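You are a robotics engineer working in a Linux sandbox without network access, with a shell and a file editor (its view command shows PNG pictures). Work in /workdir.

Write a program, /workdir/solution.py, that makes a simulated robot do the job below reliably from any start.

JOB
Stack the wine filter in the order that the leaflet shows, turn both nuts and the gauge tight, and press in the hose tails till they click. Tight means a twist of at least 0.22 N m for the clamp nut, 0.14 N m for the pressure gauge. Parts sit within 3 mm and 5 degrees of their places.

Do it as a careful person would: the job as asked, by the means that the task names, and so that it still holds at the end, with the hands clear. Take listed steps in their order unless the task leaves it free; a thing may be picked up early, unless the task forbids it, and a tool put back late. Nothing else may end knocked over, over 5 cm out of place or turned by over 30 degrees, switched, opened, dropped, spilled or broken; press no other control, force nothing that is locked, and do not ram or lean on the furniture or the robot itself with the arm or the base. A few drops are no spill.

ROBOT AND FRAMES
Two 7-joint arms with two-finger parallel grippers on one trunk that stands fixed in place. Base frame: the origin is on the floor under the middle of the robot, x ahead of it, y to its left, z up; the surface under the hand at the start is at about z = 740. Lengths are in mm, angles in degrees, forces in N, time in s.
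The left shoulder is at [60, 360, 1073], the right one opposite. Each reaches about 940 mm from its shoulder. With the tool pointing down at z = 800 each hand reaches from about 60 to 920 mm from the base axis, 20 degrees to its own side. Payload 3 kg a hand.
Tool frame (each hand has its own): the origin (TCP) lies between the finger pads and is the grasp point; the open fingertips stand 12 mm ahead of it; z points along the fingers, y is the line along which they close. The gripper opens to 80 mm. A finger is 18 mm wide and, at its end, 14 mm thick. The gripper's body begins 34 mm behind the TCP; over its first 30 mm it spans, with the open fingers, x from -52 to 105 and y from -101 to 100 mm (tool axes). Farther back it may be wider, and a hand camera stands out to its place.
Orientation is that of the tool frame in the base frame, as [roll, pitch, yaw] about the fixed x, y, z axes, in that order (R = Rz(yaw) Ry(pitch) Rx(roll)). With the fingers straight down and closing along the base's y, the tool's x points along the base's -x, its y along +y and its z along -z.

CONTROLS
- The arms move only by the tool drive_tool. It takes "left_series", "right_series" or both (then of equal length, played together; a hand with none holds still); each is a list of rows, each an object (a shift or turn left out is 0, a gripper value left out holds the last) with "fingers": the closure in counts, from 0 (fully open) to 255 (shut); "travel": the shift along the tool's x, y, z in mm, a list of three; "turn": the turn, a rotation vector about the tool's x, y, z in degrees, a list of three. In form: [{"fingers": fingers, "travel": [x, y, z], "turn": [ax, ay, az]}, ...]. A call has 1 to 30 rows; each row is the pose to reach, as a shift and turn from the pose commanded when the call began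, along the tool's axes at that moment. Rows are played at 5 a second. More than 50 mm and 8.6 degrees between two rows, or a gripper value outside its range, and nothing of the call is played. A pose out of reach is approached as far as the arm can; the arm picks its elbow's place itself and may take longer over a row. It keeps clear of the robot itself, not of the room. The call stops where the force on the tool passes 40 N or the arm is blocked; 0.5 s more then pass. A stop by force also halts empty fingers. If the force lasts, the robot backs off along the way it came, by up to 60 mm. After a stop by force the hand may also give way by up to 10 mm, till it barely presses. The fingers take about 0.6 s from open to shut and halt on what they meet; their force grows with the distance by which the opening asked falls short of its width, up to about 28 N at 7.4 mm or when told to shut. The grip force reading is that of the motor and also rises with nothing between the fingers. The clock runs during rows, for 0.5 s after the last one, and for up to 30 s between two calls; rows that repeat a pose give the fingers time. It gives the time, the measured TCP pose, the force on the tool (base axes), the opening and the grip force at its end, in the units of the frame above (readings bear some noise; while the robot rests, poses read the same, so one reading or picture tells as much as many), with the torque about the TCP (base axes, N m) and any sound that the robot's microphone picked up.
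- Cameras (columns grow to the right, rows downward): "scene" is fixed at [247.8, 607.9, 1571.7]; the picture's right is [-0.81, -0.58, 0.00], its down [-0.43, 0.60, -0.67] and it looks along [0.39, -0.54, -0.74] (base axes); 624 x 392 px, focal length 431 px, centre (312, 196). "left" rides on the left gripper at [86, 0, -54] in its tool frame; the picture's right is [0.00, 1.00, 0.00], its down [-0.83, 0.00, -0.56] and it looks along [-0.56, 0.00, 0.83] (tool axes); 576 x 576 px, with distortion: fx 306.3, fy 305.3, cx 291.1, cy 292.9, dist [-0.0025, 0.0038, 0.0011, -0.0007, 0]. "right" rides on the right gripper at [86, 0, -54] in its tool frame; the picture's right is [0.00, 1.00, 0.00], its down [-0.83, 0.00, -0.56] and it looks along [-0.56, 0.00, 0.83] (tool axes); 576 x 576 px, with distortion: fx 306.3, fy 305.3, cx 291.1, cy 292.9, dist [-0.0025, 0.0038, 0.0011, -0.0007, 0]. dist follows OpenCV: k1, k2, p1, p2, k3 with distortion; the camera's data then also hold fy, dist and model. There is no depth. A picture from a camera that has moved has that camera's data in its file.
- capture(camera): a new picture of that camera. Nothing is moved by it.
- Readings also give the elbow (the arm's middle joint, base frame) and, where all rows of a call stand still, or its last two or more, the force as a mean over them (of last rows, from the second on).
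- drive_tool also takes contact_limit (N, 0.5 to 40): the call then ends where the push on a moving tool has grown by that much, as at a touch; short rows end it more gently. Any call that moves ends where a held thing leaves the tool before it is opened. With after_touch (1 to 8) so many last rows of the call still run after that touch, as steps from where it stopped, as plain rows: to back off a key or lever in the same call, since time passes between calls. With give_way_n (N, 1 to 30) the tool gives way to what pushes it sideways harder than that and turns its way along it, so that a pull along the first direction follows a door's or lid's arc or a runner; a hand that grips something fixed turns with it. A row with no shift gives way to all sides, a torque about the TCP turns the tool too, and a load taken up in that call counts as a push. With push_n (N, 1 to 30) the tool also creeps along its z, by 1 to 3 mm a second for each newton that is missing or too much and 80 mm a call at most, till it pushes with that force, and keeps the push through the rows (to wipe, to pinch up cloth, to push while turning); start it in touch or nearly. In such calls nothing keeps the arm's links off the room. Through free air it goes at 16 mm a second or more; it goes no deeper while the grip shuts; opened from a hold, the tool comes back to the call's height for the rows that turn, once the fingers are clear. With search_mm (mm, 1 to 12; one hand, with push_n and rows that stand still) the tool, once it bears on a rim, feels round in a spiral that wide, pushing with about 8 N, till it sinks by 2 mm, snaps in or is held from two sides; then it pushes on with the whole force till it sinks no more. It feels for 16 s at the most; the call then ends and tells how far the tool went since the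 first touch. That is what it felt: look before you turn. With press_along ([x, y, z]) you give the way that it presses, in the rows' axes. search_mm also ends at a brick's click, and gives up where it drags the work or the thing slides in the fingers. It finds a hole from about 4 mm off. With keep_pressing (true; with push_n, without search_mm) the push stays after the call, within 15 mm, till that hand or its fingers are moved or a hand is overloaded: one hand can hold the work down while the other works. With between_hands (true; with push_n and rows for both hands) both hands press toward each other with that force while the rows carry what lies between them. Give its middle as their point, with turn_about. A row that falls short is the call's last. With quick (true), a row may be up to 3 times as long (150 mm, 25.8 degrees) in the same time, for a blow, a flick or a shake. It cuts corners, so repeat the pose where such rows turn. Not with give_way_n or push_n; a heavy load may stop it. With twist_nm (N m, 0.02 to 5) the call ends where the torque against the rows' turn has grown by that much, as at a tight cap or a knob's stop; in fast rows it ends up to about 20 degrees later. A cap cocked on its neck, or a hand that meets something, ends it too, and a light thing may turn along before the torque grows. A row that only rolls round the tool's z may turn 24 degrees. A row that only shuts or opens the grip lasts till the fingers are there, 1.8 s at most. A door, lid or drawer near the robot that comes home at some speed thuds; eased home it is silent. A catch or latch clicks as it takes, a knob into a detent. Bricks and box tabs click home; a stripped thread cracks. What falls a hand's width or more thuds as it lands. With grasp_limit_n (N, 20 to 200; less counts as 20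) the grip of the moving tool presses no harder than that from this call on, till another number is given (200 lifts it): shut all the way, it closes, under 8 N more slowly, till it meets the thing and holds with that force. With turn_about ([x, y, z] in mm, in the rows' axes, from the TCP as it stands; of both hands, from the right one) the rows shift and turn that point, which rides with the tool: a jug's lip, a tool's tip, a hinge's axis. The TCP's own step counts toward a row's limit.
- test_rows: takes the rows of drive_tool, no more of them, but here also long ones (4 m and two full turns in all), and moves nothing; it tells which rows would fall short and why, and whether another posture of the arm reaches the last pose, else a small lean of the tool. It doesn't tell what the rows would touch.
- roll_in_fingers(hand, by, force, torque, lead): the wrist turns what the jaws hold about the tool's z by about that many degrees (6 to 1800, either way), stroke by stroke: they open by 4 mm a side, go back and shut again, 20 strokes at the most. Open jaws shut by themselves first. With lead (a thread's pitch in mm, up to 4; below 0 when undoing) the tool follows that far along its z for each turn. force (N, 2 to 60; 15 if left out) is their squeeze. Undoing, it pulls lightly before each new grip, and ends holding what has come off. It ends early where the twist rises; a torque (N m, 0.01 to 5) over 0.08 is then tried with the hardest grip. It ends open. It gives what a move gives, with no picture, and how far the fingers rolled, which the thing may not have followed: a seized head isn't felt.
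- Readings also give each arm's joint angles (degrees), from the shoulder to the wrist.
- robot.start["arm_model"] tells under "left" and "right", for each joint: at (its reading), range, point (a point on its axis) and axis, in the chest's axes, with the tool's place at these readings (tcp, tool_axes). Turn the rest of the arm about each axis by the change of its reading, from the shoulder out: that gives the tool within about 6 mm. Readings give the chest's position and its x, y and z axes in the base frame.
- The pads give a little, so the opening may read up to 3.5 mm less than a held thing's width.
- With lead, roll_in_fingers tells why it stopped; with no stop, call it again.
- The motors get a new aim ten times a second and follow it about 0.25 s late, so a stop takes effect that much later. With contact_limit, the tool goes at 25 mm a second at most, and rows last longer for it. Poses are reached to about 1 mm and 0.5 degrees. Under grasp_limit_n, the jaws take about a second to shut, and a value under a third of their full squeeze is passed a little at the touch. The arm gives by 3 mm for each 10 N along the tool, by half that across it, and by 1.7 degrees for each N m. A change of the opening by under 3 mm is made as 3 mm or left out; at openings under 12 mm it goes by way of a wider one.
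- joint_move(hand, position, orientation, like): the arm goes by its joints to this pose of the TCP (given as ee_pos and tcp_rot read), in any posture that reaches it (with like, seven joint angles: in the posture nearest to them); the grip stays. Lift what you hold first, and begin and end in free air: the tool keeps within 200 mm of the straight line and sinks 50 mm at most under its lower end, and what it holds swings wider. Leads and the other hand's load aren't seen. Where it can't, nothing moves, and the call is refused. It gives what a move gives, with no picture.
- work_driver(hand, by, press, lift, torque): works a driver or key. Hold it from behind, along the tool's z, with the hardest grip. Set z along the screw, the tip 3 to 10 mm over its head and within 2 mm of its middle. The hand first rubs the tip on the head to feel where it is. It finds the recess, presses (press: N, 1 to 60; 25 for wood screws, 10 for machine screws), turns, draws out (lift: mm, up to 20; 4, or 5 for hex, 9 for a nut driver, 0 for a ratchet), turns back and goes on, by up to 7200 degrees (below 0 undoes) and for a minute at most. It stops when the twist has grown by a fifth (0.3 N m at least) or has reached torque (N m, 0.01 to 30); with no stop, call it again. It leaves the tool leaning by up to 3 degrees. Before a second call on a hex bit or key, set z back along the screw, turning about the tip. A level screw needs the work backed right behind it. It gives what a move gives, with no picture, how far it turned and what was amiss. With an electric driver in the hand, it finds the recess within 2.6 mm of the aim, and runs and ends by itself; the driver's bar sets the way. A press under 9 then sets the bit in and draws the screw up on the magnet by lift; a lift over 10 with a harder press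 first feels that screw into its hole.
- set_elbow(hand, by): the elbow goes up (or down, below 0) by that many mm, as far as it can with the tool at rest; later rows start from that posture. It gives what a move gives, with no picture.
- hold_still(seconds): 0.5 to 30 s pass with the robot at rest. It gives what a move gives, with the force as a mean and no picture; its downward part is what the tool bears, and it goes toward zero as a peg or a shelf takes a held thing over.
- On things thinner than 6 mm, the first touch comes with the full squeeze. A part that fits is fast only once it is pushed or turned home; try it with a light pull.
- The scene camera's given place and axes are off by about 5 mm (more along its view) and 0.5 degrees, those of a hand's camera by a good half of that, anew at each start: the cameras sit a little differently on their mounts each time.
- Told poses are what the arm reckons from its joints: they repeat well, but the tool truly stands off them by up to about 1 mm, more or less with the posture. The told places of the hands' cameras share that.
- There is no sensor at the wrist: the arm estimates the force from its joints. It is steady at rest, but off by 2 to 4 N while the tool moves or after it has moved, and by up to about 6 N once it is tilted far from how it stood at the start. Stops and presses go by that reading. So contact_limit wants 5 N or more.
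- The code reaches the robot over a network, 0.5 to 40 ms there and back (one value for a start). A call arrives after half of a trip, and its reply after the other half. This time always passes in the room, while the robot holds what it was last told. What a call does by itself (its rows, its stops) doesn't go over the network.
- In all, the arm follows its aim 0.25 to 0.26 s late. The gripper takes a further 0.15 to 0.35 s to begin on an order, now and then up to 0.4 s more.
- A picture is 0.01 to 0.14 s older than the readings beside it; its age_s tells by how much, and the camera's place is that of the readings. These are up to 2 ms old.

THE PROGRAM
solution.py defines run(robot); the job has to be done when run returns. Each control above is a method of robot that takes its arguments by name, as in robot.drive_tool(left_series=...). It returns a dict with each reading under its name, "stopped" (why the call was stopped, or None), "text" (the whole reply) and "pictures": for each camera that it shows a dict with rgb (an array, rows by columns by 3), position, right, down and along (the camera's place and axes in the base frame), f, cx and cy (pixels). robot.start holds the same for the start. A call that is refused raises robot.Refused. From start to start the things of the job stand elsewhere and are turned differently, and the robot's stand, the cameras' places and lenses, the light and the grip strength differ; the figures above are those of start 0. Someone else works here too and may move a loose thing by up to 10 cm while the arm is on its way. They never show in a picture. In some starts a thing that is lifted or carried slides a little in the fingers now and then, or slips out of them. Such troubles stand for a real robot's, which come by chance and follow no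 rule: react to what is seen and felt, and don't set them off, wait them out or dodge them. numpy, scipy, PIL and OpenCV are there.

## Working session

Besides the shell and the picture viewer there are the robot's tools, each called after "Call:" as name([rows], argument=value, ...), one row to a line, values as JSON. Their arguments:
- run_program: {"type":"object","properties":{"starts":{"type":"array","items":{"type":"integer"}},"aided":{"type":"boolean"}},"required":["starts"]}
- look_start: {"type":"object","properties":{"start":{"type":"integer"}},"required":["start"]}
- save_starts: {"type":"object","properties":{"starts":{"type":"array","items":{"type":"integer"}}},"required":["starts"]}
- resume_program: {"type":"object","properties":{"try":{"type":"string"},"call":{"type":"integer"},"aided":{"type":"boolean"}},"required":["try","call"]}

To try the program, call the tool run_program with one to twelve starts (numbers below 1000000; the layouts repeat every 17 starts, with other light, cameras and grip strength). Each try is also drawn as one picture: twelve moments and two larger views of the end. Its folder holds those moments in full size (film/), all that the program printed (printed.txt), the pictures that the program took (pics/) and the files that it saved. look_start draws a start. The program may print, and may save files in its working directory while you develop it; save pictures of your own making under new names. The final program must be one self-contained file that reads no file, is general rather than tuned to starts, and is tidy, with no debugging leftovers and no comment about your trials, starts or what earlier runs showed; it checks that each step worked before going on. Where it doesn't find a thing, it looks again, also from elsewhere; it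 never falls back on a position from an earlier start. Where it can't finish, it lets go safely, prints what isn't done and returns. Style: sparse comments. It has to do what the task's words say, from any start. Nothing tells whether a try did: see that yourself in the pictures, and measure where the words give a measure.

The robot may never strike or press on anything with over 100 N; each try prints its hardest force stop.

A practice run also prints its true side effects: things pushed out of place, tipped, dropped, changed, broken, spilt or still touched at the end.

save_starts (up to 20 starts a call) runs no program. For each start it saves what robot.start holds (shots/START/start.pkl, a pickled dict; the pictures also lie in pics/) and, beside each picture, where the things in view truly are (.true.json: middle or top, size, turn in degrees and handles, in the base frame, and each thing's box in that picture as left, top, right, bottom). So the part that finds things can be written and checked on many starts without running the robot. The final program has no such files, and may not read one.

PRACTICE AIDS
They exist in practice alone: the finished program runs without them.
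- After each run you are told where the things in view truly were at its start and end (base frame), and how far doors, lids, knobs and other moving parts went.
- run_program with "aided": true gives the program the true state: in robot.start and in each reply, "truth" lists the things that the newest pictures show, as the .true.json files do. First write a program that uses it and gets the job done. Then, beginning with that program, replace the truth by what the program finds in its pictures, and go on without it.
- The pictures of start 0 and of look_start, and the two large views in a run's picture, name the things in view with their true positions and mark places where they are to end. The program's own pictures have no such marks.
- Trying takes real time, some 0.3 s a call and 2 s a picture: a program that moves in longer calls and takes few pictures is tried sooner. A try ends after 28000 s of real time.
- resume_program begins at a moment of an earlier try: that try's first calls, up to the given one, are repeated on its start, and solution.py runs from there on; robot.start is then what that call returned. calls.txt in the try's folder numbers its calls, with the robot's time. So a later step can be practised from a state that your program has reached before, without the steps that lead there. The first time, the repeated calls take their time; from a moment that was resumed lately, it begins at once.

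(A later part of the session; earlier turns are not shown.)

```bash
cd /workdir; ls; wc -l src/*.py; cat build.sh; cat src/a_core.py src/b_kit.py
```

```text
__pycache__
build.sh
dev
pics
resume.pkl
runs
shots
solution.py
src
start0
view
  231 src/a_core.py
  180 src/b_kit.py
  222 src/c_see.py
  184 src/d_world.py
  307 src/e_arm.py
  634 src/f_job.py
   91 src/z_dev.py
 1849 total
#!/bin/bash
# ./build.sh [final | extra.py]
cd /workdir
if [ "$1" = final ]; then cat src/[a-y]_*.py | grep -v '#D$' | sed 's/^\( *\)#F /\1/' > solution.py; else cat src/[a-z]_*.py $1 > solution.py; fi
python -m py_compile solution.py && wc -l solution.py
"""Assembles the wine filter.

Every thing is known by its shape and colours. It is found by its colours in the hand cameras' pictures and then
measured by laying its edges on those in the pictures. Each part is looked at before it is gripped, measured again in
the fingers, lowered till it touches, and looked at once more in its place.
"""
import itertools
from functools import cached_property

import cv2
import numpy as np
from scipy import ndimage
from scipy.spatial.transform import Rotation

TABLE = 740.0
UP = np.array([0.0, 0.0, 1.0])


# ---------------------------------------------------------------- geometry

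def norm(v):
    return np.sqrt(np.square(v).sum(-1))


def unit(v):
    return v / (norm(v)[..., None] + 1e-12)


def turn(vec):
    return cv2.Rodrigues(np.radians(np.asarray(vec, float)))[0]


def turn_of(R):
    return Rotation.from_matrix(R[:3, :3]).as_rotvec(degrees=True)


def pose(p=(0, 0, 0), R=None):
    T = np.eye(4)
    T[:3, 3] = p
    if R is not None:
        T[:3, :3] = R
    return T


def flat(p, yaw=0.0):
    return pose(p, turn([0, 0, yaw]))


def inv(T):
    return pose(-T[:3, :3].T @ T[:3, 3], T[:3, :3].T)


def carry(T, P):
    return np.asarray(P, float) @ T[:3, :3].T + T[:3, 3]


def shifted(T, d):
    return pose(T[:3, 3] + d, T[:3, :3])


def nudged(T, x, about=None):
    """T shifted by x[:3] and turned by x[3:], both along the outer frame's axes."""
    about = T[:3, 3] if about is None else about
    R = turn(x[3:6])
    return pose(about + x[:3] + R @ (T[:3, 3] - about), R @ T[:3, :3])


def heading(v):
    return np.degrees(np.arctan2(v[1], v[0]))


def way(angle):
    return np.array([np.cos(np.radians(angle)), np.sin(np.radians(angle)), 0.0])


def wrap(angle, period=360.0):
    return (angle + period / 2) % period - period / 2


def between(a, b):
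    return np.degrees(np.arccos(np.clip((unit(a) * unit(b)).sum(-1), -1, 1)))


def square_to(v, axis):
    return unit(v - (v * axis).sum(-1, keepdims=True) * axis)


def apart(a, b):
    return np.hypot(a[0] - b[0], a[1] - b[1])


def aligning(a, b):
    return turn(unit(np.cross(a, b) + [1e-9, 0, 0]) * between(a, b))


def lattice(*axes):
    return np.stack(np.meshgrid(*axes, indexing="ij"), -1).reshape(-1, len(axes))


# ---------------------------------------------------------------- shapes

# Bounds of log brightness, red over green and yellow over blue, all against the table top.
PAINTS = {
    "table": ((-0.9, 0.3), (-0.035, 0.04), (-0.055, 0.08)),
    "white": ((-0.35, 0.8), (-0.09, 0.02), (-0.22, -0.06)),
    "grey": ((-0.6, 0.7), (-0.11, 0.0), (-0.27, -0.08)),
    "steel": ((-1.3, 0.8), (-0.13, 0.03), (-0.3, -0.055)),
    "slate": ((-1.0, -0.33), (-0.14, -0.02), (-0.32, -0.11)),
    "black": ((-4.0, -0.85), (-0.25, 0.15), (-0.45, 0.12)),
    "hole": ((-4.0, -0.5), (-1.0, 1.0), (-1.5, 2.0)),
    "blue": ((-2.0, 0.1), (-0.85, -0.22), (-1.5, -0.5)),
    "yellow": ((-1.6, 0.2), (0.04, 0.33), (0.8, 2.3)),
    "brown": ((-1.4, -0.1), (0.19, 0.42), (0.26, 0.7)),
    "brass": ((-2.2, 0.3), (0.06, 0.5), (0.35, 2.3)),
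    "red": ((-2.2, 0.0), (0.5, 1.8), (0.05, 1.0)),
    "green": ((-2.2, 0.0), (-1.4, -0.3), (-0.25, 0.5)),
}
PAINT_NUMBER = {name: i for i, name in enumerate(PAINTS)}


class Prism:
    """An upright solid; side gives the distance from its outline."""

    def __init__(self, side, lo, hi, paint):
        self.side, self.lo, self.hi, self.paint = side, np.array(lo, float), np.array(hi, float), paint

    def distance(self, X):
        side = self.side(X[:, 0], X[:, 1])
        cap = np.maximum(self.lo[2] - X[:, 2], X[:, 2] - self.hi[2])
        return np.minimum(np.maximum(side, cap), 0) + np.hypot(np.maximum(side, 0), np.maximum(cap, 0))


def cylinder(r, z0, z1, paint, at=(0, 0)):
    return Prism(lambda x, y: np.hypot(x - at[0], y - at[1]) - r,
                 (at[0] - r, at[1] - r, z0), (at[0] + r, at[1] + r, z1), paint)


def block(xs, ys, zs, paint="grey"):
    def side(x, y):
        x, y = np.maximum(xs[0] - x, x - xs[1]), np.maximum(ys[0] - y, y - ys[1])
        return np.minimum(np.maximum(x, y), 0) + np.hypot(np.maximum(x, 0), np.maximum(y, 0))
    return Prism(side, *zip(xs, ys, zs), paint)


class Shape:
    """The solids, coloured spots and edges of a thing, in its own frame."""

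    def __init__(self, *solids):
        self.solids, self.spots, self.curves, self.flanks = list(solids), [], [], []
        self.sides_seen = {}

    def curve(self, P, tangent, weight=1.0, dark=False):
        self.curves.append(np.c_[P, tangent, np.full(len(P), weight), np.full(len(P), dark)])

    def ring(self, r, z, at=(0, 0), n=40, **how):
        a = np.arange(n) * 2 * np.pi / n
        self.curve(np.c_[at[0] + r * np.cos(a), at[1] + r * np.sin(a), np.full(n, z)],
                   np.c_[-np.sin(a), np.cos(a), np.zeros(n)], **how)

    def line(self, a, b, n=24, **how):
        a, b = np.array(a, float), np.array(b, float)
        self.curve(a + np.linspace(0.06, 0.94, n)[:, None] * (b - a), np.tile(unit(b - a), (n, 1)), **how)

    def rectangle(self, xs, ys, z, **how):
        for x, y in zip(xs, ys):
            self.line((x, ys[0], z), (x, ys[1], z), **how)
            self.line((xs[0], y, z), (xs[1], y, z), **how)

    def flank(self, r, z0, z1, at=(0, 0), weight=1.0):
        self.flanks.append((r, np.linspace(z0, z1, int(4 + (z1 - z0) ** 0.65))[1:-1], np.array(at, float), weight))

    def finish(self, step):
        """Spreads points over the surface, step apart."""
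        self.lo = np.min([solid.lo for solid in self.solids], axis=0)
        self.hi = np.max([solid.hi for solid in self.solids], axis=0)
        self.middle = (self.lo + self.hi) / 2
        self.radius = norm(self.hi - self.lo) / 2
        found = []
        for solid in self.solids:
            counts = np.maximum(np.round((solid.hi - solid.lo) / step), 1).astype(int)
            X = lattice(*(lo + (hi - lo) * (np.arange(n + 2) - 0.5) / n for lo, hi, n in zip(solid.lo, solid.hi, counts)))
            d = solid.distance(X)
            X, d = X[(d > 0) & (d < step)], d[(d > 0) & (d < step)]
            normal = unit(np.stack([solid.distance(X + 0.01 * e) - d for e in np.eye(3)], 1))
            X = X - d[:, None] * normal
            found.append(np.c_[X, normal, np.full(len(X), PAINT_NUMBER[solid.paint])][self.distance(X + normal) > 0.3])
        found = np.vstack(found)
        self.points, self.normals, self.paints = found[:, :3], found[:, 3:6], found[:, 6].astype(int)
        for spot in self.spots:
            self.paints[spot.distance(self.points) < 0.01] = PAINT_NUMBER[spot.paint]
        return self

    def distance(self, X):
        return np.min([solid.distance(X) for solid in self.solids], axis=0)

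    def hides(self, P, eye, margin=-0.25):
        span, to = norm(eye - P), unit(eye - P)
        gone, hidden, live = np.full(len(P), 0.6), np.zeros(len(P), bool), np.arange(len(P))
        for step in range(40):
            if not len(live):
                break
            d = self.distance(P[live] + to[live] * gone[live, None])
            hidden[live[d < margin]] = True
            gone[live] += np.maximum(d - margin, 0.6 + 0.08 * step)
            live = live[(d >= margin) & (gone[live] < span[live] - 20)]
        return hidden

    def side_seen(self, eye):
        """The surface points that an eye sees, with weights that also give the lesser colours a say."""
        key = tuple(np.round(unit(eye - self.middle) * 5))
        if key not in self.sides_seen:
            facing = (unit(eye - self.points) * self.normals).sum(1)
            seen = np.flatnonzero(facing > 0.15)
            seen = seen[~self.hides(self.points[seen], eye)]
            area = np.bincount(self.paints[seen], facing[seen])
            self.sides_seen[key] = seen, facing[seen] / np.sqrt(area[self.paints[seen]] + 3)
        return self.sides_seen[key]

    def edges(self, eye):
        rows = list(self.curves)
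        for r, zs, at, weight in self.flanks:
            to = eye[:2] - at
            spread = np.arccos(min(1.0, r / (np.hypot(*to) + 1e-9)))
            for a in np.arctan2(to[1], to[0]) + np.array([-spread, spread]):
                row = np.tile([at[0] + r * np.cos(a), at[1] + r * np.sin(a), 0, 0, 0, 1, weight * (spread > 0.3), 0],
                              (len(zs), 1))
                row[:, 2] = zs
                rows.append(row)
        return np.vstack(rows)


# ---------------------------------------------------------------- the kit

ROD_SPAN, ROD_TOP = 65.0, 139.0
DECK, FIRST_TOP, PORT_TOP = 17.3, 31.8, 30.7
DECK_X, DECK_Y = (-89.5, 44.7), (-94.0, 94.0)
PORTS = {"red tail": (-65.0, 52.0), "green tail": (-65.0, -52.0)}
WAIST, TIP = 29.0, 12.0
FACE_ANGLE = np.degrees(np.arcsin((WAIST - TIP) / ROD_SPAN))
PITCH, PLATE, RECESS, RECESS_RADIUS, GROOVES = 15.0, 14.8, 4.5, 24.5, (7.47, 13.5, 19.5)
HEAD, BOSS, SPACER, SPIGOT, STEM = 14.3, 25.7, 15.8, 11.3, 9.0
TRAY_X, TRAY_Y, TRAY_TOP = (-120.5, 120.5), (-105.8, 105.8), 5.0
POSTS, POST_TOP = ((-86.5, -70), (-86.5, 0), (-86.5, 70), (-23.5, -35), (-23.5, 35)), 17.0
SOCKETS, SOCKET_TOP = ((96.8, -75), (96.8, 0), (96.8, 75)), 21.3


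def lozenge(z0, z1, paint, bore=0.0, across=False):
    s, c = np.sin(np.radians(FACE_ANGLE)), np.cos(np.radians(FACE_ANGLE))

    def side(x, y):
        x, y = (np.abs(y), np.abs(x)) if across else (np.abs(x), np.abs(y))
        along, rho = x * c - y * s, np.hypot(x, y)
        d = np.where(along < 0, rho - WAIST, np.where(along > ROD_SPAN * c, np.hypot(x - ROD_SPAN, y) - TIP,
                                                      x * s + y * c - WAIST))
        return np.maximum(d, bore - rho) if bore else d
    half = (WAIST, ROD_SPAN + TIP) if across else (ROD_SPAN + TIP, WAIST)
    return Prism(side, (-half[0], -half[1], z0), (*half, z1), paint)


def turned_shape(*sections):
    shape = Shape()
    for r, z0, z1, paint, weight in sections:
        shape.solids.append(cylinder(r, z0, z1, paint))
        shape.flank(r, z0, z1, weight=weight)
    return shape


def disc_shape(paint):
    shape = Shape(cylinder(23.5, 0, 4.5, paint))
    shape.ring(23.5, 4.3, n=64)
    shape.ring(23.5, 0.2, n=64, weight=0.6)
    return shape.finish(4)


def plate_shape(paint, head=False):
    top = HEAD if head else PLATE
    if head:
        shape = Shape(lozenge(0, top, paint), cylinder(11.9, 0, BOSS, paint))
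        shape.spots.append(cylinder(5.3, BOSS - 1, BOSS, "hole"))
        shape.ring(11.9, BOSS, n=30)
        shape.ring(5.3, BOSS, n=20)
        shape.flank(11.9, top, BOSS)
    else:
        shape = Shape(lozenge(0, top - RECESS, paint), lozenge(top - RECESS, top, paint, RECESS_RADIUS))
        shape.ring(RECESS_RADIUS, top, weight=0.5)
        for r in GROOVES:
            shape.ring(r, top - RECESS + 0.3, n=30, dark=True)
    a = np.radians(np.r_[np.array([0.3, 0.9]) * FACE_ANGLE, np.full(12, FACE_ANGLE), np.linspace(26, 83, 5)])
    u = np.r_[0, 0, np.linspace(0.04, 0.96, 12), np.ones(5)]
    r = WAIST + u * (TIP - WAIST)
    for z, weight in ((top, 1.0), (0.2, 0.6)):
        for mirror in lattice((1, -1), (1, -1), (1,)):
            shape.curve(np.c_[u * ROD_SPAN + r * np.sin(a), r * np.cos(a), np.full(len(a), z)] * mirror,
                        np.c_[np.cos(a), -np.sin(a), np.zeros(len(a))] * mirror, weight)
        for x in (-ROD_SPAN, ROD_SPAN):
            shape.ring(4.45, z, (x, 0), 16)
    return shape.finish(5)


def spacer_shape():
    shape = turned_shape((11, 0, SPACER, "white", 1))
    shape.spots.append(cylinder(4.3, 0, SPACER, "hole"))
    for z in (0.3, SPACER - 0.2):
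        shape.ring(11, z)
        shape.ring(4.55, z, n=24)
    return shape.finish(2.2)


def nut_shape():
    shape = turned_shape((8.4, 0, 8.5, "brass", 1), (16, 8.5, 20, "black", 0.5))
    shape.spots.append(cylinder(4.5, 0, 20, "hole"))
    shape.ring(16, 19.8, weight=0.6)
    shape.ring(16, 8.8, weight=0.6)
    shape.ring(4.8, 20, n=24)
    shape.ring(8.4, 0, n=24)
    shape.ring(4.3, 0, n=16)
    return shape.finish(3)


def gauge_shape():
    shape = turned_shape((4.65, 0, STEM, "brass", 1), (8, STEM, 19, "brass", 0.4), (19.85, 19, 39, "black", 1))
    shape.spots.append(cylinder(18, 38, 39, "white"))
    shape.ring(19.85, 19.6, n=48)
    shape.ring(19.85, 37.9, n=48, weight=0.6)
    shape.ring(17.55, 39.2, n=48)
    shape.ring(3.7, 0, n=12)
    return shape.finish(3.5)


def tail_shape(paint):
    shape = turned_shape((5.6, 0, SPIGOT, "steel", 1), (10.8, SPIGOT, 29, paint, 1), (4.8, 29, 50, "steel", 0.7))
    shape.ring(10.8, SPIGOT)
    shape.ring(10.8, 29)
    shape.ring(4.9, 0, n=14)
    shape.ring(4.1, 50, n=14)
    return shape.finish(2.5)


def base_shape():
    shape = Shape(block(DECK_X, DECK_Y, (0, DECK)), lozenge(DECK, FIRST_TOP - RECESS, "grey", across=True),
                  lozenge(DECK, FIRST_TOP, "grey", RECESS_RADIUS, across=True))
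    shape.rectangle(DECK_X, DECK_Y, DECK + 0.3, weight=0.5)
    for r in GROOVES:
        shape.ring(r, FIRST_TOP - RECESS + 0.3, n=30, dark=True)
    for paint, port, y in zip(("red", "green"), PORTS.values(), (ROD_SPAN, -ROD_SPAN)):
        shape.solids += [cylinder(11.85, DECK, PORT_TOP, "steel", port), cylinder(4, DECK, ROD_TOP, "steel", (0, y))]
        shape.spots.append(cylinder(17.5, DECK - 1, DECK + 0.3, paint, port))
        shape.ring(17.75, DECK + 0.3, port)
        shape.ring(11.85, PORT_TOP - 0.4, port, 30, weight=0.5)
        shape.ring(5.9, PORT_TOP - 0.4, port, 20, weight=0.5)
        shape.flank(3.95, FIRST_TOP + 3, ROD_TOP - 2, (0, y), 0.6)
    return shape.finish(6)


def tray_shape():
    shape = Shape(block(TRAY_X, TRAY_Y, (0, TRAY_TOP), "slate"), *(cylinder(15, 0, POST_TOP, "slate", p) for p in POSTS))
    shape.rectangle(TRAY_X, TRAY_Y, TRAY_TOP, n=40)
    for p in SOCKETS:
        shape.solids.append(cylinder(11.75, 0, SOCKET_TOP, "slate", p))
        shape.ring(11.75, SOCKET_TOP, p, 20, weight=0.5)
        shape.ring(5.7, SOCKET_TOP, p, 20)
    return shape.finish(10)


class Kind:
    """A sort of part: its shape, its main colour and that patch's radius, the ways in which it can rest (tilt of
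    its axis, height of its middle), and the width and height at which it is gripped."""

    def __init__(self, name, count, shape, paints, patch, rests, width=0, grip=0):
        self.name, self.count, self.shape, self.paints, self.patch = name, count, shape, paints.split(), patch
        self.rests, self.width, self.grip = rests, width, grip
        self.family = name.split()[-1]
        widest = max(shape.solids, key=lambda solid: solid.hi[0])
        self.core = (widest.lo[2] + widest.hi[2]) / 2

    def resting(self, spot, rest, yaw):
        R = turn([0, 0, yaw]) @ turn([0, rest[0], 0])
        return pose(spot + rest[1] * UP - R @ self.shape.middle, R)


KINDS = {kind.name: kind for kind in (
    *(Kind(f"{c} disc", n, disc_shape(c), c, 23, [(0, 2.25)], 47, 7) for c, n in (("white", 2), ("black", 1), ("brown", 2))),
    *(Kind(f"{c} plate", 2, plate_shape(c), c, 29, [(0, PLATE / 2)], 58, 14.5) for c in ("blue", "yellow")),
    Kind("head plate", 1, plate_shape("grey", head=True), "grey", 29, [(0, BOSS / 2)], 58, 14.5),
    Kind("spacer", 2, spacer_shape(), "white", 11, [(0, SPACER / 2), (90, 11)], 22, 15),
    Kind("nut", 2, nut_shape(), "black", 16, [(0, 10), (180, 10), (90, 16)], 33, 17),
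    Kind("gauge", 1, gauge_shape(), "black white", 20, [(0, 19.5), (180, 19.5), (90, 20)], 40, 32),
    *(Kind(f"{c} tail", 1, tail_shape(c), c, 10, [(90, 10.8), (0, 25)], 21.6, 26) for c in ("red", "green")))}
BASE, TRAY = base_shape(), tray_shape()
RODS = Shape(*(solid for solid in BASE.solids if solid.hi[2] == ROD_TOP))
TRAY_KIND = Kind("tray", 1, TRAY, "slate", 100, [(0, SOCKET_TOP / 2)])

# The leaflet's x runs up the page and its y to the page's left, from the middle of its lower edge.
LEAFLET = Shape(block((0, 297), (-210, 210), (-4, 0), "steel"))
LEAFLET.rectangle((0, 297), (-210, 210), 0, n=40)
LEAFLET.finish(15)
LEAFLET_STANCE = pose((0, 0, 4), turn([0, -60, 0]))

FINGER = Shape(block((-9, 9), (0, 14), (-8, 12)), block((-10, 10), (5, 19), (-18, -8)),
               block((-11, 11), (10, 26), (-34, -18))).finish(4)
PALM = Shape(block((-20, 20), (-101, 101), (-112, -34)), block((-52, -32), (-16, 16), (-83, -46)),
             block((75, 104), (-12, 12), (-76, -48)), block((100, 112), (-12, 12), (-85, -60)),
             block((20, 55), (-6, 6), (-102, -80)), block((55, 85), (-6, 6), (-90, -68)),
             block((-32, 32), (-95, 105), (-150, -112)), cylinder(46, -260, -112, "grey")).finish(7)
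MOUNT = pose((86, 0, -54), turn([0, -34.15, 0]) @ turn([0, 0, 90]))


def hand_parts(tool, opening):
    return [(FINGER, tool @ flat((0, s * opening / 2, 0), 90 - 90 * s)) for s in (1, -1)] + [(PALM, tool)]
```

```bash
cd /workdir; cat src/c_see.py src/d_world.py
```

```text
# ---------------------------------------------------------------- pictures

class View:
    """A hand camera's picture, with the tool's pose and the camera's pose on the tool."""

    def __init__(self, picture, tool, opening, camera):
        self.rgb = np.ascontiguousarray(picture["rgb"])
        self.soft = cv2.GaussianBlur(self.rgb.astype(np.float32), (0, 0), 0.7)
        self.focal = np.array([picture["f"], picture.get("fy", picture["f"])])
        self.centre = np.array([picture["cx"], picture["cy"]])
        self.dist = np.array(picture.get("dist", np.zeros(5)), float)
        self.size = np.array(self.rgb.shape[1::-1])
        self.tool, self.opening, self.camera = tool, opening, camera
        self.colours = self.open = None

    @property
    def T(self):
        return self.tool @ self.camera.mount

    def pixels(self, Q):
        depth = np.maximum(Q[..., 2], 1e-3)
        x, y = np.clip(Q[..., 0] / depth, -3, 3), np.clip(Q[..., 1] / depth, -3, 3)
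        k1, k2, p1, p2, k3 = self.dist
        r = x * x + y * y
        s = 1 + r * (k1 + r * (k2 + r * k3))
        return np.stack([x * s + 2 * p1 * x * y + p2 * (r + 2 * x * x),
                         y * s + 2 * p2 * x * y + p1 * (r + 2 * y * y)], -1) * self.focal + self.centre

    def project(self, P):
        return self.pixels(carry(inv(self.T), P))

    def meet(self, uv, z):
        """Where the ray through a pixel comes down to the height z."""
        T = self.T
        ray = T[:3, :3] @ np.r_[(uv - self.centre) / self.focal, 1]
        return T[:3, 3] + ray * (z - T[2, 3]) / min(ray[2], -0.05)

    def scale(self, P):
        return self.focal[0] / max(carry(inv(self.T), P)[2], 20)

    def inside(self, uv, border):
        return ((uv > border) & (uv < self.size - border)).all(-1)

    def at(self, uv):
        uv = np.clip(np.rint(uv).astype(int), 0, self.size - 1)
        return uv[..., 1], uv[..., 0]

    def blank(self, shape, T, margin=3):
        """Takes the pixels that a shape covers out of the open ones."""
        for solid in shape.solids:
            Q = carry(inv(self.T) @ T, lattice(*np.linspace(solid.lo, solid.hi, 7).T))
            if (Q[:, 2] > 15).any():
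                hull = cv2.convexHull(np.rint(self.pixels(Q[Q[:, 2] > 15])).astype(np.int32))
                cv2.fillConvexPoly(self.open, hull, 0)
                cv2.polylines(self.open, [hull], True, 0, 2 * margin + 1)

    def classify(self):
        """Works out how well each pixel agrees with each of the paints."""
        if self.colours is not None:
            return
        self.open = np.pad(np.ones(self.size[::-1] - 6, np.uint8), 3)
        for shape, T in hand_parts(self.tool, self.opening)[:2] + [(Shape(PALM.solids[0]), self.tool)]:
            self.blank(shape, T)
        r, g, b = cv2.split(np.log(cv2.GaussianBlur(self.soft, (0, 0), 0.6) + 4) - self.camera.table)
        light, ruddy, warm = (r + g + b) / 3, r - g, (r + g) / 2 - b
        bare = ((np.abs(ruddy) < 0.03) & (np.abs(warm) < 0.04) & (light > -0.6) & (self.open > 0)).astype(np.float32)
        around = [cv2.blur(cv2.blur(image, (91, 91)), (91, 91)) for image in (bare * light, bare)]
        light -= np.maximum((around[0] - 0.005) / (around[1] + 0.05), -0.3)
        self.colours = np.ones((len(PAINTS), *light.shape), np.float32)
        for agreement, bounds in zip(self.colours, PAINTS.values()):
            for value, (lo, hi), blur in zip((light, ruddy, warm), bounds, (0.2, 0.04, 0.04)):
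                np.minimum(agreement, 0.5 + np.minimum(value - lo, hi - value) / blur, out=agreement)
        np.maximum(self.colours, 0, out=self.colours)

    def patches(self, paint, least):
        """The middles and radii, in pixels, of the patches of a paint."""
        mask = ndimage.binary_fill_holes((self.colours[PAINT_NUMBER[paint]] > 0.5) & (self.open > 0))
        depth = cv2.GaussianBlur(cv2.distanceTransform(mask.astype(np.uint8), cv2.DIST_L2, 5), (0, 0), 1)
        rows, columns = np.nonzero((depth == cv2.dilate(depth, np.ones((9, 9)))) & (depth > least))
        found = []
        for i in np.argsort(-depth[rows, columns]):
            uv = np.array([columns[i], rows[i]], float)
            if all(apart(uv, other) > radius for other, radius in found):
                found.append((uv, depth[rows[i], columns[i]]))
        return found

    def likeness(self, kind, T, shifts=np.zeros((1, 3)), spill_weight=0.8):
        """For each shift of a part: how well the colours agree with it, less the share of the pixels just round
        it that have its main colour too; and how much of it is in the open."""
        shape, paint = kind.shape, kind.paints[0]
        seen, weight = shape.side_seen(carry(inv(T), self.T[:3, 3]))
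        weight = weight * (0.25 + np.maximum(shape.normals[seen] @ T[2, :3], 0))
        uv, middle = self.project(carry(T, shape.points[seen])), carry(T, shape.middle)
        hull = cv2.convexHull(uv.astype(np.float32))[:, 0]
        hull = np.vstack([hull, hull[:1]])
        run = np.r_[0, np.cumsum(norm(np.diff(hull, axis=0)))]
        halo = np.stack([np.interp(np.linspace(0, run[-1], 40, endpoint=False), run, c) for c in hull.T], 1)
        out = unit(np.roll(halo, -1, 0) - np.roll(halo, 1, 0))[:, ::-1] * [1, -1]
        halo = halo + out * np.sign(((halo - uv.mean(0)) * out).sum()) * (2 + 3 * self.scale(middle))
        slide = (self.project(middle + shifts) - self.project(middle))[:, None]
        within, round_it = self.at(uv + slide), self.at(halo + slide)
        known = self.open[within] * weight
        agreement = (self.colours[(shape.paints[seen], *within)] * known).sum(1) / (known.sum(1) + 1e-6)
        spill = (self.colours[PAINT_NUMBER[paint]][round_it] * self.open[round_it]).sum(1)
        return agreement - spill_weight * spill / (self.open[round_it].sum(1) + 1.0), known.sum(1) / weight.sum()

    def scan(self, kind, rest, spot, yaws, span):
        """The resting pose, within span of a spot, in which a part agrees best with the colours."""
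        for _ in range(2):
            shifts = lattice(*[np.linspace(-span, span, 11)] * 2, [0])
            agreement, share = np.stack([self.likeness(kind, kind.resting(spot, rest, yaw), shifts) for yaw in yaws], 1)
            merit = agreement * np.minimum(share / 0.85, 1)
            i, k = np.unravel_index(merit.argmax(), merit.shape)
            if merit[i, k] < 0.33:
                return None
            spot, yaw, span = spot + shifts[k], yaws[i], span / 4
            yaws = yaws[i] + (yaws[1] - yaws[0]) * np.linspace(-0.6, 0.6, 5) if len(yaws) > 1 else yaws
        return kind.resting(spot, rest, yaw)

    def match(self, E, T, reach):
        """For the edge points E of a shape at T in the camera's frame: the nearest edges (or dark lines) in the
        picture, the normals there and how far each is to be trusted."""
        uv, dark = self.pixels(carry(T, E[:, :3])), E[:, 7] > 0
        if not len(E):
            return uv, uv, np.zeros(0)
        normal = unit(self.pixels(carry(T, E[:, :3] + 0.1 * E[:, 3:6])) - uv)[:, ::-1] * [-1, 1]
        s = np.arange(-reach - 2.0, reach + 2.1, 0.5)
        line = uv[:, None] + s[:, None] * normal[:, None]
        aside = (normal[:, ::-1] * [-1.1, 1.1])[:, None]
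        c = sum(cv2.remap(self.soft, (line + k * aside).astype(np.float32), None, cv2.INTER_CUBIC,
                          borderMode=cv2.BORDER_REPLICATE) for k in (-1, 0, 1)) / 3
        grey = c.mean(2)
        step = np.sqrt(((c[:, 5:-3] - c[:, 3:-5]) ** 2).mean(2))
        valley = np.maximum(grey[:, 1:-7] + grey[:, 7:-1] - 2 * grey[:, 4:-4], 0) / 2
        strength = np.where(dark[:, None], valley, step) * 10 / np.sqrt(np.abs(grey).mean(1, keepdims=True) + 10)
        offsets, before, mid, after = s[5:-5], strength[:, :-2], strength[:, 1:-1], strength[:, 2:]
        merit = np.where((mid >= before) & (mid > after), np.sqrt(mid) * np.exp(-(offsets / reach) ** 2), 0)
        i, k = np.arange(len(mid)), merit.argmax(1)
        a, b, c = before[i, k], mid[i, k], after[i, k]
        offset = offsets[k] + np.clip(0.25 * (a - c) / np.minimum(a - 2 * b + c, -1e-6), -0.25, 0.25)
        trust = E[:, 6] * np.clip((b - 1.5) / 6, 0, 1) * (merit[i, k] > 0) * (~dark | (reach < 3))
        return uv + offset[:, None] * normal, normal, trust

    def shows_through(self, shape, T, behind):
        """The share that is seen of the edges that a shape at T would hide."""
        eye, seen, count = carry(inv(T), self.T[:3, 3]), 0.0, 0.0
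        for i, (other, at) in enumerate(behind):
            E = self.visible_edges(other, at, behind[:i] + behind[i + 1:])
            E = E[shape.hides(carry(inv(T) @ at, E[:, :3]), eye, -1.5)]
            seen, count = seen + self.match(E, inv(self.T) @ at, 2)[2].sum(), count + E[:, 6].sum()
        return seen / max(count, 8)

    def visible_edges(self, shape, T, blockers):
        """T and the blockers' poses are in the base frame."""
        eye = self.T[:3, 3]
        E = shape.edges(carry(inv(T), eye))
        E = E[self.inside(self.project(carry(T, E[:, :3])), 8) & (E[:, 6] > 0)]
        E = E[~shape.hides(E[:, :3], carry(inv(T), eye))]
        for other, at in [*hand_parts(self.tool, self.opening)[:2], (Shape(PALM.solids[0]), self.tool), *blockers]:
            E = E[~other.hides(carry(inv(at) @ T, E[:, :3]), carry(inv(at), eye), 0.9)]
        return E


def fit_edges(sights, place, spread, reaches):
    """Finds the numbers x, of prior spread as given, that lay the shapes' edges on those in the pictures.

    sights holds (view, shape, blockers); place(x) gives each shape's pose in its camera's frame.
    Returns x and, for each sight, the share of its edges that were met.
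    """
    spread = np.asarray(spread, float)
    x = np.zeros(len(spread))

    def misses(x):
        return np.concatenate([((sight[0].pixels(carry(T, P)) - goal) * normal).sum(1)
                               for sight, T, (P, goal, normal, _) in zip(sights, place(x), marks)])

    for number, reach in enumerate(reaches):
        if number % 2 == 0:
            edges = [view.visible_edges(shape, view.T @ T, blockers) for (view, shape, blockers), T in zip(sights, place(x))]
        marks = [(E[:, :3], *sight[0].match(E, T, reach)) for sight, T, E in zip(sights, place(x), edges)]
        trust = np.concatenate([mark[3] for mark in marks])
        miss = misses(x)
        J = np.stack([(misses(x + 0.01 * e) - miss) / 0.01 for e in np.eye(len(x))], 1)
        step = np.zeros(len(x))
        for scale in np.geomspace(0.6 * reach, max(0.45, 0.2 * reach), 6):
            w = trust / (1 + ((miss + J @ step) / scale) ** 2) ** 2
            step = -np.linalg.solve(J.T @ (w[:, None] * J) + np.diag(spread ** -2), J.T @ (w * miss) + x / spread ** 2)
        x = x + step
    met = np.split(trust * np.exp(-misses(x) ** 2), np.cumsum([len(E) for E in edges])[:-1])
    return x, [m.sum() / max(E[:, 6].sum(), 20) for m, E in zip(met, edges)]


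def measure(views, shape, T, spread, blockers=(), reaches=(5, 3, 2, 1.5), axes=np.eye(4)):
    """The shape's pose near T, and the share of its edges met in each view; spread is along the given axes."""
    start, middle = inv(axes) @ T, carry(inv(axes) @ T, shape.middle)
    cameras = [inv(view.T) @ axes for view in views]
    x, met = fit_edges([(view, shape, blockers) for view in views],
                       lambda x: [camera @ nudged(start, x, middle) for camera in cameras], spread, reaches)
    return axes @ nudged(start, x, middle), met


class Camera:
    """What is learnt about a hand's camera: its pose on the tool and the log colour that the table has for it."""

    def __init__(self):
        self.mount, self.table = MOUNT, None

    def balance(self, views):
        spots = lattice(np.arange(350, 800, 10), np.arange(-550, 550, 10), [TABLE])
        seen = []
        for view in views:
            uv = view.project(spots)
            seen.append(np.log(view.soft[view.at(uv[view.inside(uv, 10) & (uv[:, 1] < 0.64 * view.size[1])])] + 4))
        seen = np.vstack(seen)
        tint = seen - seen.mean(1, keepdims=True)
        usual = np.median(tint, axis=0)
        for limit in (0.08, 0.04, 0.03):
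            bare = norm(tint - usual) < limit
            usual = np.median(tint[bare], axis=0)
        self.table = (usual + np.median(seen[bare].mean(1))).astype(np.float32)


# ---------------------------------------------------------------- the table top

ON_A_SURFACE = (6, 6, 0.7, 0.4, 0.4, 6)
ROUGHLY_LEVEL = (6, 6, 2.5, 3, 3, 8)


class Thing:
    def __init__(self, kind, T, merit=0.0, eye=None):
        self.kind, self.T, self.merit, self.eye = kind, T, merit, eye

    @property
    def middle(self):
        return carry(self.T, self.kind.shape.middle)

    @property
    def points(self):
        """Whether it has a way along the table, as a plate has, or a round part on its side."""
        return self.kind.family == "plate" or self.kind.family != "disc" and 20 < between(self.T[:3, 2], UP) < 160

    @property
    def heading(self):
        return heading(self.T[:3, 0 if self.kind.family == "plate" else 2])


def within(p, xs, ys):
    return xs[0] < p[0] < xs[1] and ys[0] < p[1] < ys[1]


class World:
    """Where things are. The built parts' poses are in the frame of the filter's base."""

    def __init__(self):
        self.base = self.tray = self.leaflet = None
        self.loose, self.built = [], []

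    def filter_parts(self):
        return [(BASE, self.base)] + [(thing.kind.shape, self.base @ thing.T) for thing in self.built]

    def obstacles(self, without=None):
        found = [(shape, T) for shape, T in ((TRAY, self.tray), (LEAFLET, self.leaflet)) if T is not None]
        found += [] if self.base is None else self.filter_parts()
        return found + [(thing.kind.shape, thing.T) for thing in self.loose if thing is not without]

    def count(self, family):
        return sum(thing.kind.family == family for thing in self.built)

    def level(self):
        """The height of the stack's top over the table."""
        return FIRST_TOP + PITCH * self.count("plate")

    def room(self, p):
        return min(shape.distance(carry(inv(T), [p + 8 * UP]))[0] for shape, T in self.obstacles())

    def floor(self, p, kind):
        """The height of what a part at p would be resting on."""
        if self.base is not None and within(carry(inv(self.base), p), DECK_X, DECK_Y):
            on_stack = p[2] > TABLE + self.level() - RECESS and BASE.solids[1].side(*carry(inv(self.base), p)[:2]) < 0
            return TABLE + (self.level() if on_stack else DECK)
        q = np.full(3, np.inf) if self.tray is None else carry(inv(self.tray), p)
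        if kind.family == "disc" and min(apart(q, post) for post in POSTS) < 18:
            return TABLE + POST_TOP
        return TABLE + TRAY_TOP * within(q, TRAY_X, TRAY_Y)

    def settled(self, kind, T, tolerance):
        """The resting pose that T is nearly in, or else T itself."""
        middle, slope = carry(T, kind.shape.middle), between(T[:3, 2], UP)
        rest, floor = min(kind.rests, key=lambda rest: abs(rest[0] - slope)), self.floor(middle, kind)
        if abs(rest[0] - slope) > tolerance or abs(middle[2] - rest[1] - floor) > tolerance / 2:
            return T
        return kind.resting(np.r_[middle[:2], floor], rest, heading(T[:3, 2] if rest[0] % 180 else T[:3, 0] * T[2, 2]))

    def prepare(self, view):
        view.classify()
        if self.leaflet is not None:
            view.blank(LEAFLET, self.leaflet, 4)

    def find_leaflet(self, views):
        on_page = carry(LEAFLET_STANCE, lattice((8, 30, 70, 110), np.linspace(-200, 200, 11), [0]))
        beside = np.vstack([lattice((-8, -20), np.linspace(-200, 200, 11), [0]),
                            carry(LEAFLET_STANCE, lattice((0, 25, 50, 75), (-240, -220, 220, 240), [0]))])

        def merit(options):
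            a, table = np.radians(options[:, 2:]), []
            for P in (on_page, beside):
                X = np.stack([options[:, :1] + P[:, 0] * np.cos(a) - P[:, 1] * np.sin(a),
                              options[:, 1:2] + P[:, 0] * np.sin(a) + P[:, 1] * np.cos(a), TABLE + P[:, 2] + 0 * a], -1)
                pixels = [view.at(view.project(X)) for view in views]
                known = sum(view.open[at].sum(1) for view, at in zip(views, pixels))
                bare = sum((view.colours[0][at] * view.open[at]).sum(1) for view, at in zip(views, pixels))
                table.append((bare + 15) / (known + 30))
            return table[1] - table[0]

        options = lattice(np.arange(660, 1000, 15.0), np.arange(-300, 420, 30.0), np.arange(-24, 25, 4.0))
        for step in (6.0, 2.0):
            best = options[merit(options).argmax()]
            options = best + step * lattice(*[np.arange(-3, 4)] * 3) * [1, 2, 0.25]
        if merit(best[None])[0] > 0.45:
            self.leaflet = flat((*best[:2], TABLE), best[2]) @ LEAFLET_STANCE

    def find_tray(self, views):
        found = []
        for view in views:
            for uv, radius in view.patches("slate", 15)[:2]:
                T = view.scan(TRAY_KIND, TRAY_KIND.rests[0], view.meet(uv, TABLE), np.arange(-30, 31, 10), 100)
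                if T is not None:
                    T, met = measure(views, TRAY, T, (10, 10, 0.3, 0.05, 0.05, 4), reaches=(12, 8, 5, 3))
                    found.append((np.sort(met)[-2:].mean(), len(found), T))
        if found and max(found)[0] > 0.2:
            self.tray = max(found)[2]

    def find_base(self, views):
        """Goes by the two coloured rings round the ports."""
        found = []
        for view in views:
            rings = []
            for paint in ("red", "green"):
                mask = ((view.colours[PAINT_NUMBER[paint]] > 0.5) & (view.open > 0)).astype(np.uint8)
                outlines = cv2.findContours(cv2.dilate(mask, np.ones((3, 3))), cv2.RETR_EXTERNAL, cv2.CHAIN_APPROX_NONE)[0]
                rings.append([view.meet(np.array(cv2.minEnclosingCircle(o)[0]), TABLE + DECK) for o in outlines if len(o) > 25])
            for red, green in ((r, g) for r in rings[0] for g in rings[1] if 85 < apart(r, g) < 125):
                yaw = heading(red - green) - 90
                T = flat((red + green) / 2 - DECK * UP - way(yaw) * PORTS["red tail"][0], yaw)
                T, met = measure([view], BASE, T, ON_A_SURFACE, [(t.kind.shape, T @ t.T) for t in self.built], (7, 5, 3, 2, 1.5))
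                found.append((met[0], len(found), T))
        if found and max(found)[0] > 0.3:
            self.base = max(found)[2]
            return True
        return False

    def sight(self, view, kind, rest, uv):
        """The part of this kind that rests in this way round a pixel, if there is one."""
        floor = self.floor(view.meet(uv, TABLE + self.level() + rest[1]), kind)
        if floor < TABLE + self.level():
            floor = TABLE + POST_TOP * (kind.family == "disc")
        for _ in range(2):
            floor = self.floor(view.meet(uv, floor + rest[1]), kind)
        yaws = np.arange(0, 180, 10) if kind.family == "plate" else np.arange(0, 360, 20) if rest[0] % 180 else [0]
        T = view.scan(kind, rest, view.meet(uv, floor + rest[1]) - rest[1] * UP, yaws, 0.9 * kind.patch)
        if T is None:
            return None
        T, met = measure([view], kind.shape, T, ROUGHLY_LEVEL)
        agreement, share = view.likeness(kind, T)
        if share[0] > 0.6 and agreement[0] > 0.4 and met[0] > 0.35:
            merit = (agreement[0] + 2 * met[0]) / 3 * min(1, 0.5 + 0.55 * share[0])
            return Thing(kind, self.settled(kind, T, 8), merit - 0.08 * (rest is not kind.rests[0]), view.T[:3, 3])

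    def sightings(self, view, kinds):
        self.prepare(view)
        found = []
        for kind in kinds:
            for uv, radius in (patch for paint in kind.paints for patch in view.patches(paint, 2.5)):
                p = view.meet(uv, TABLE + 10)
                if 0.35 < radius / view.scale(p) / kind.patch < 1.7 and within(p, (150, 1000), (-800, 900)):
                    found += [self.sight(view, kind, rest, uv) for rest in kind.rests]
        return [thing for thing in found if thing]

    def hidden(self, thing, eye):
        return any(shape.hides(carry(inv(T), thing.middle[None]), carry(inv(T), eye), 0.3)[0]
                   for shape, T in self.obstacles(thing) if shape is not TRAY)

    def observe(self, views):
        """Takes in what the views show, and forgets the things that they show to be gone."""
        kinds = [kind for kind in KINDS.values() if sum(thing.kind is kind for thing in self.built) < kind.count]
        seen = [thing for view in views for thing in self.sightings(view, kinds)]
        for thing in self.loose:
            checks = [view.likeness(thing.kind, thing.T) for view in views if not self.hidden(thing, view.T[:3, 3])]
            gone = any(share[0] > 0.85 and agreement[0] < 0.25 for agreement, share in checks)
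            renewed = any(other.kind is thing.kind and other.merit > min(thing.merit - 0.1, 0.65)
                          and apart(other.middle, thing.middle) < thing.kind.patch for other in seen)
            if not gone and not renewed:
                seen.append(thing)
        self.loose = []
        for thing in sorted(seen, key=lambda t: -t.merit):
            middle, kind = thing.middle, thing.kind
            if thing.merit < 0.48 or sum(other.kind is kind for other in self.loose + self.built) >= kind.count:
                continue
            if any(apart(middle, other.middle) < 0.6 * (min(kind.patch, 20) + min(other.kind.patch, 20)) for other in self.loose):
                continue
            if thing.eye is None or not self.hidden(thing, thing.eye):
                self.loose.append(thing)
        for thing in self.loose:
            thing.eye = None
```

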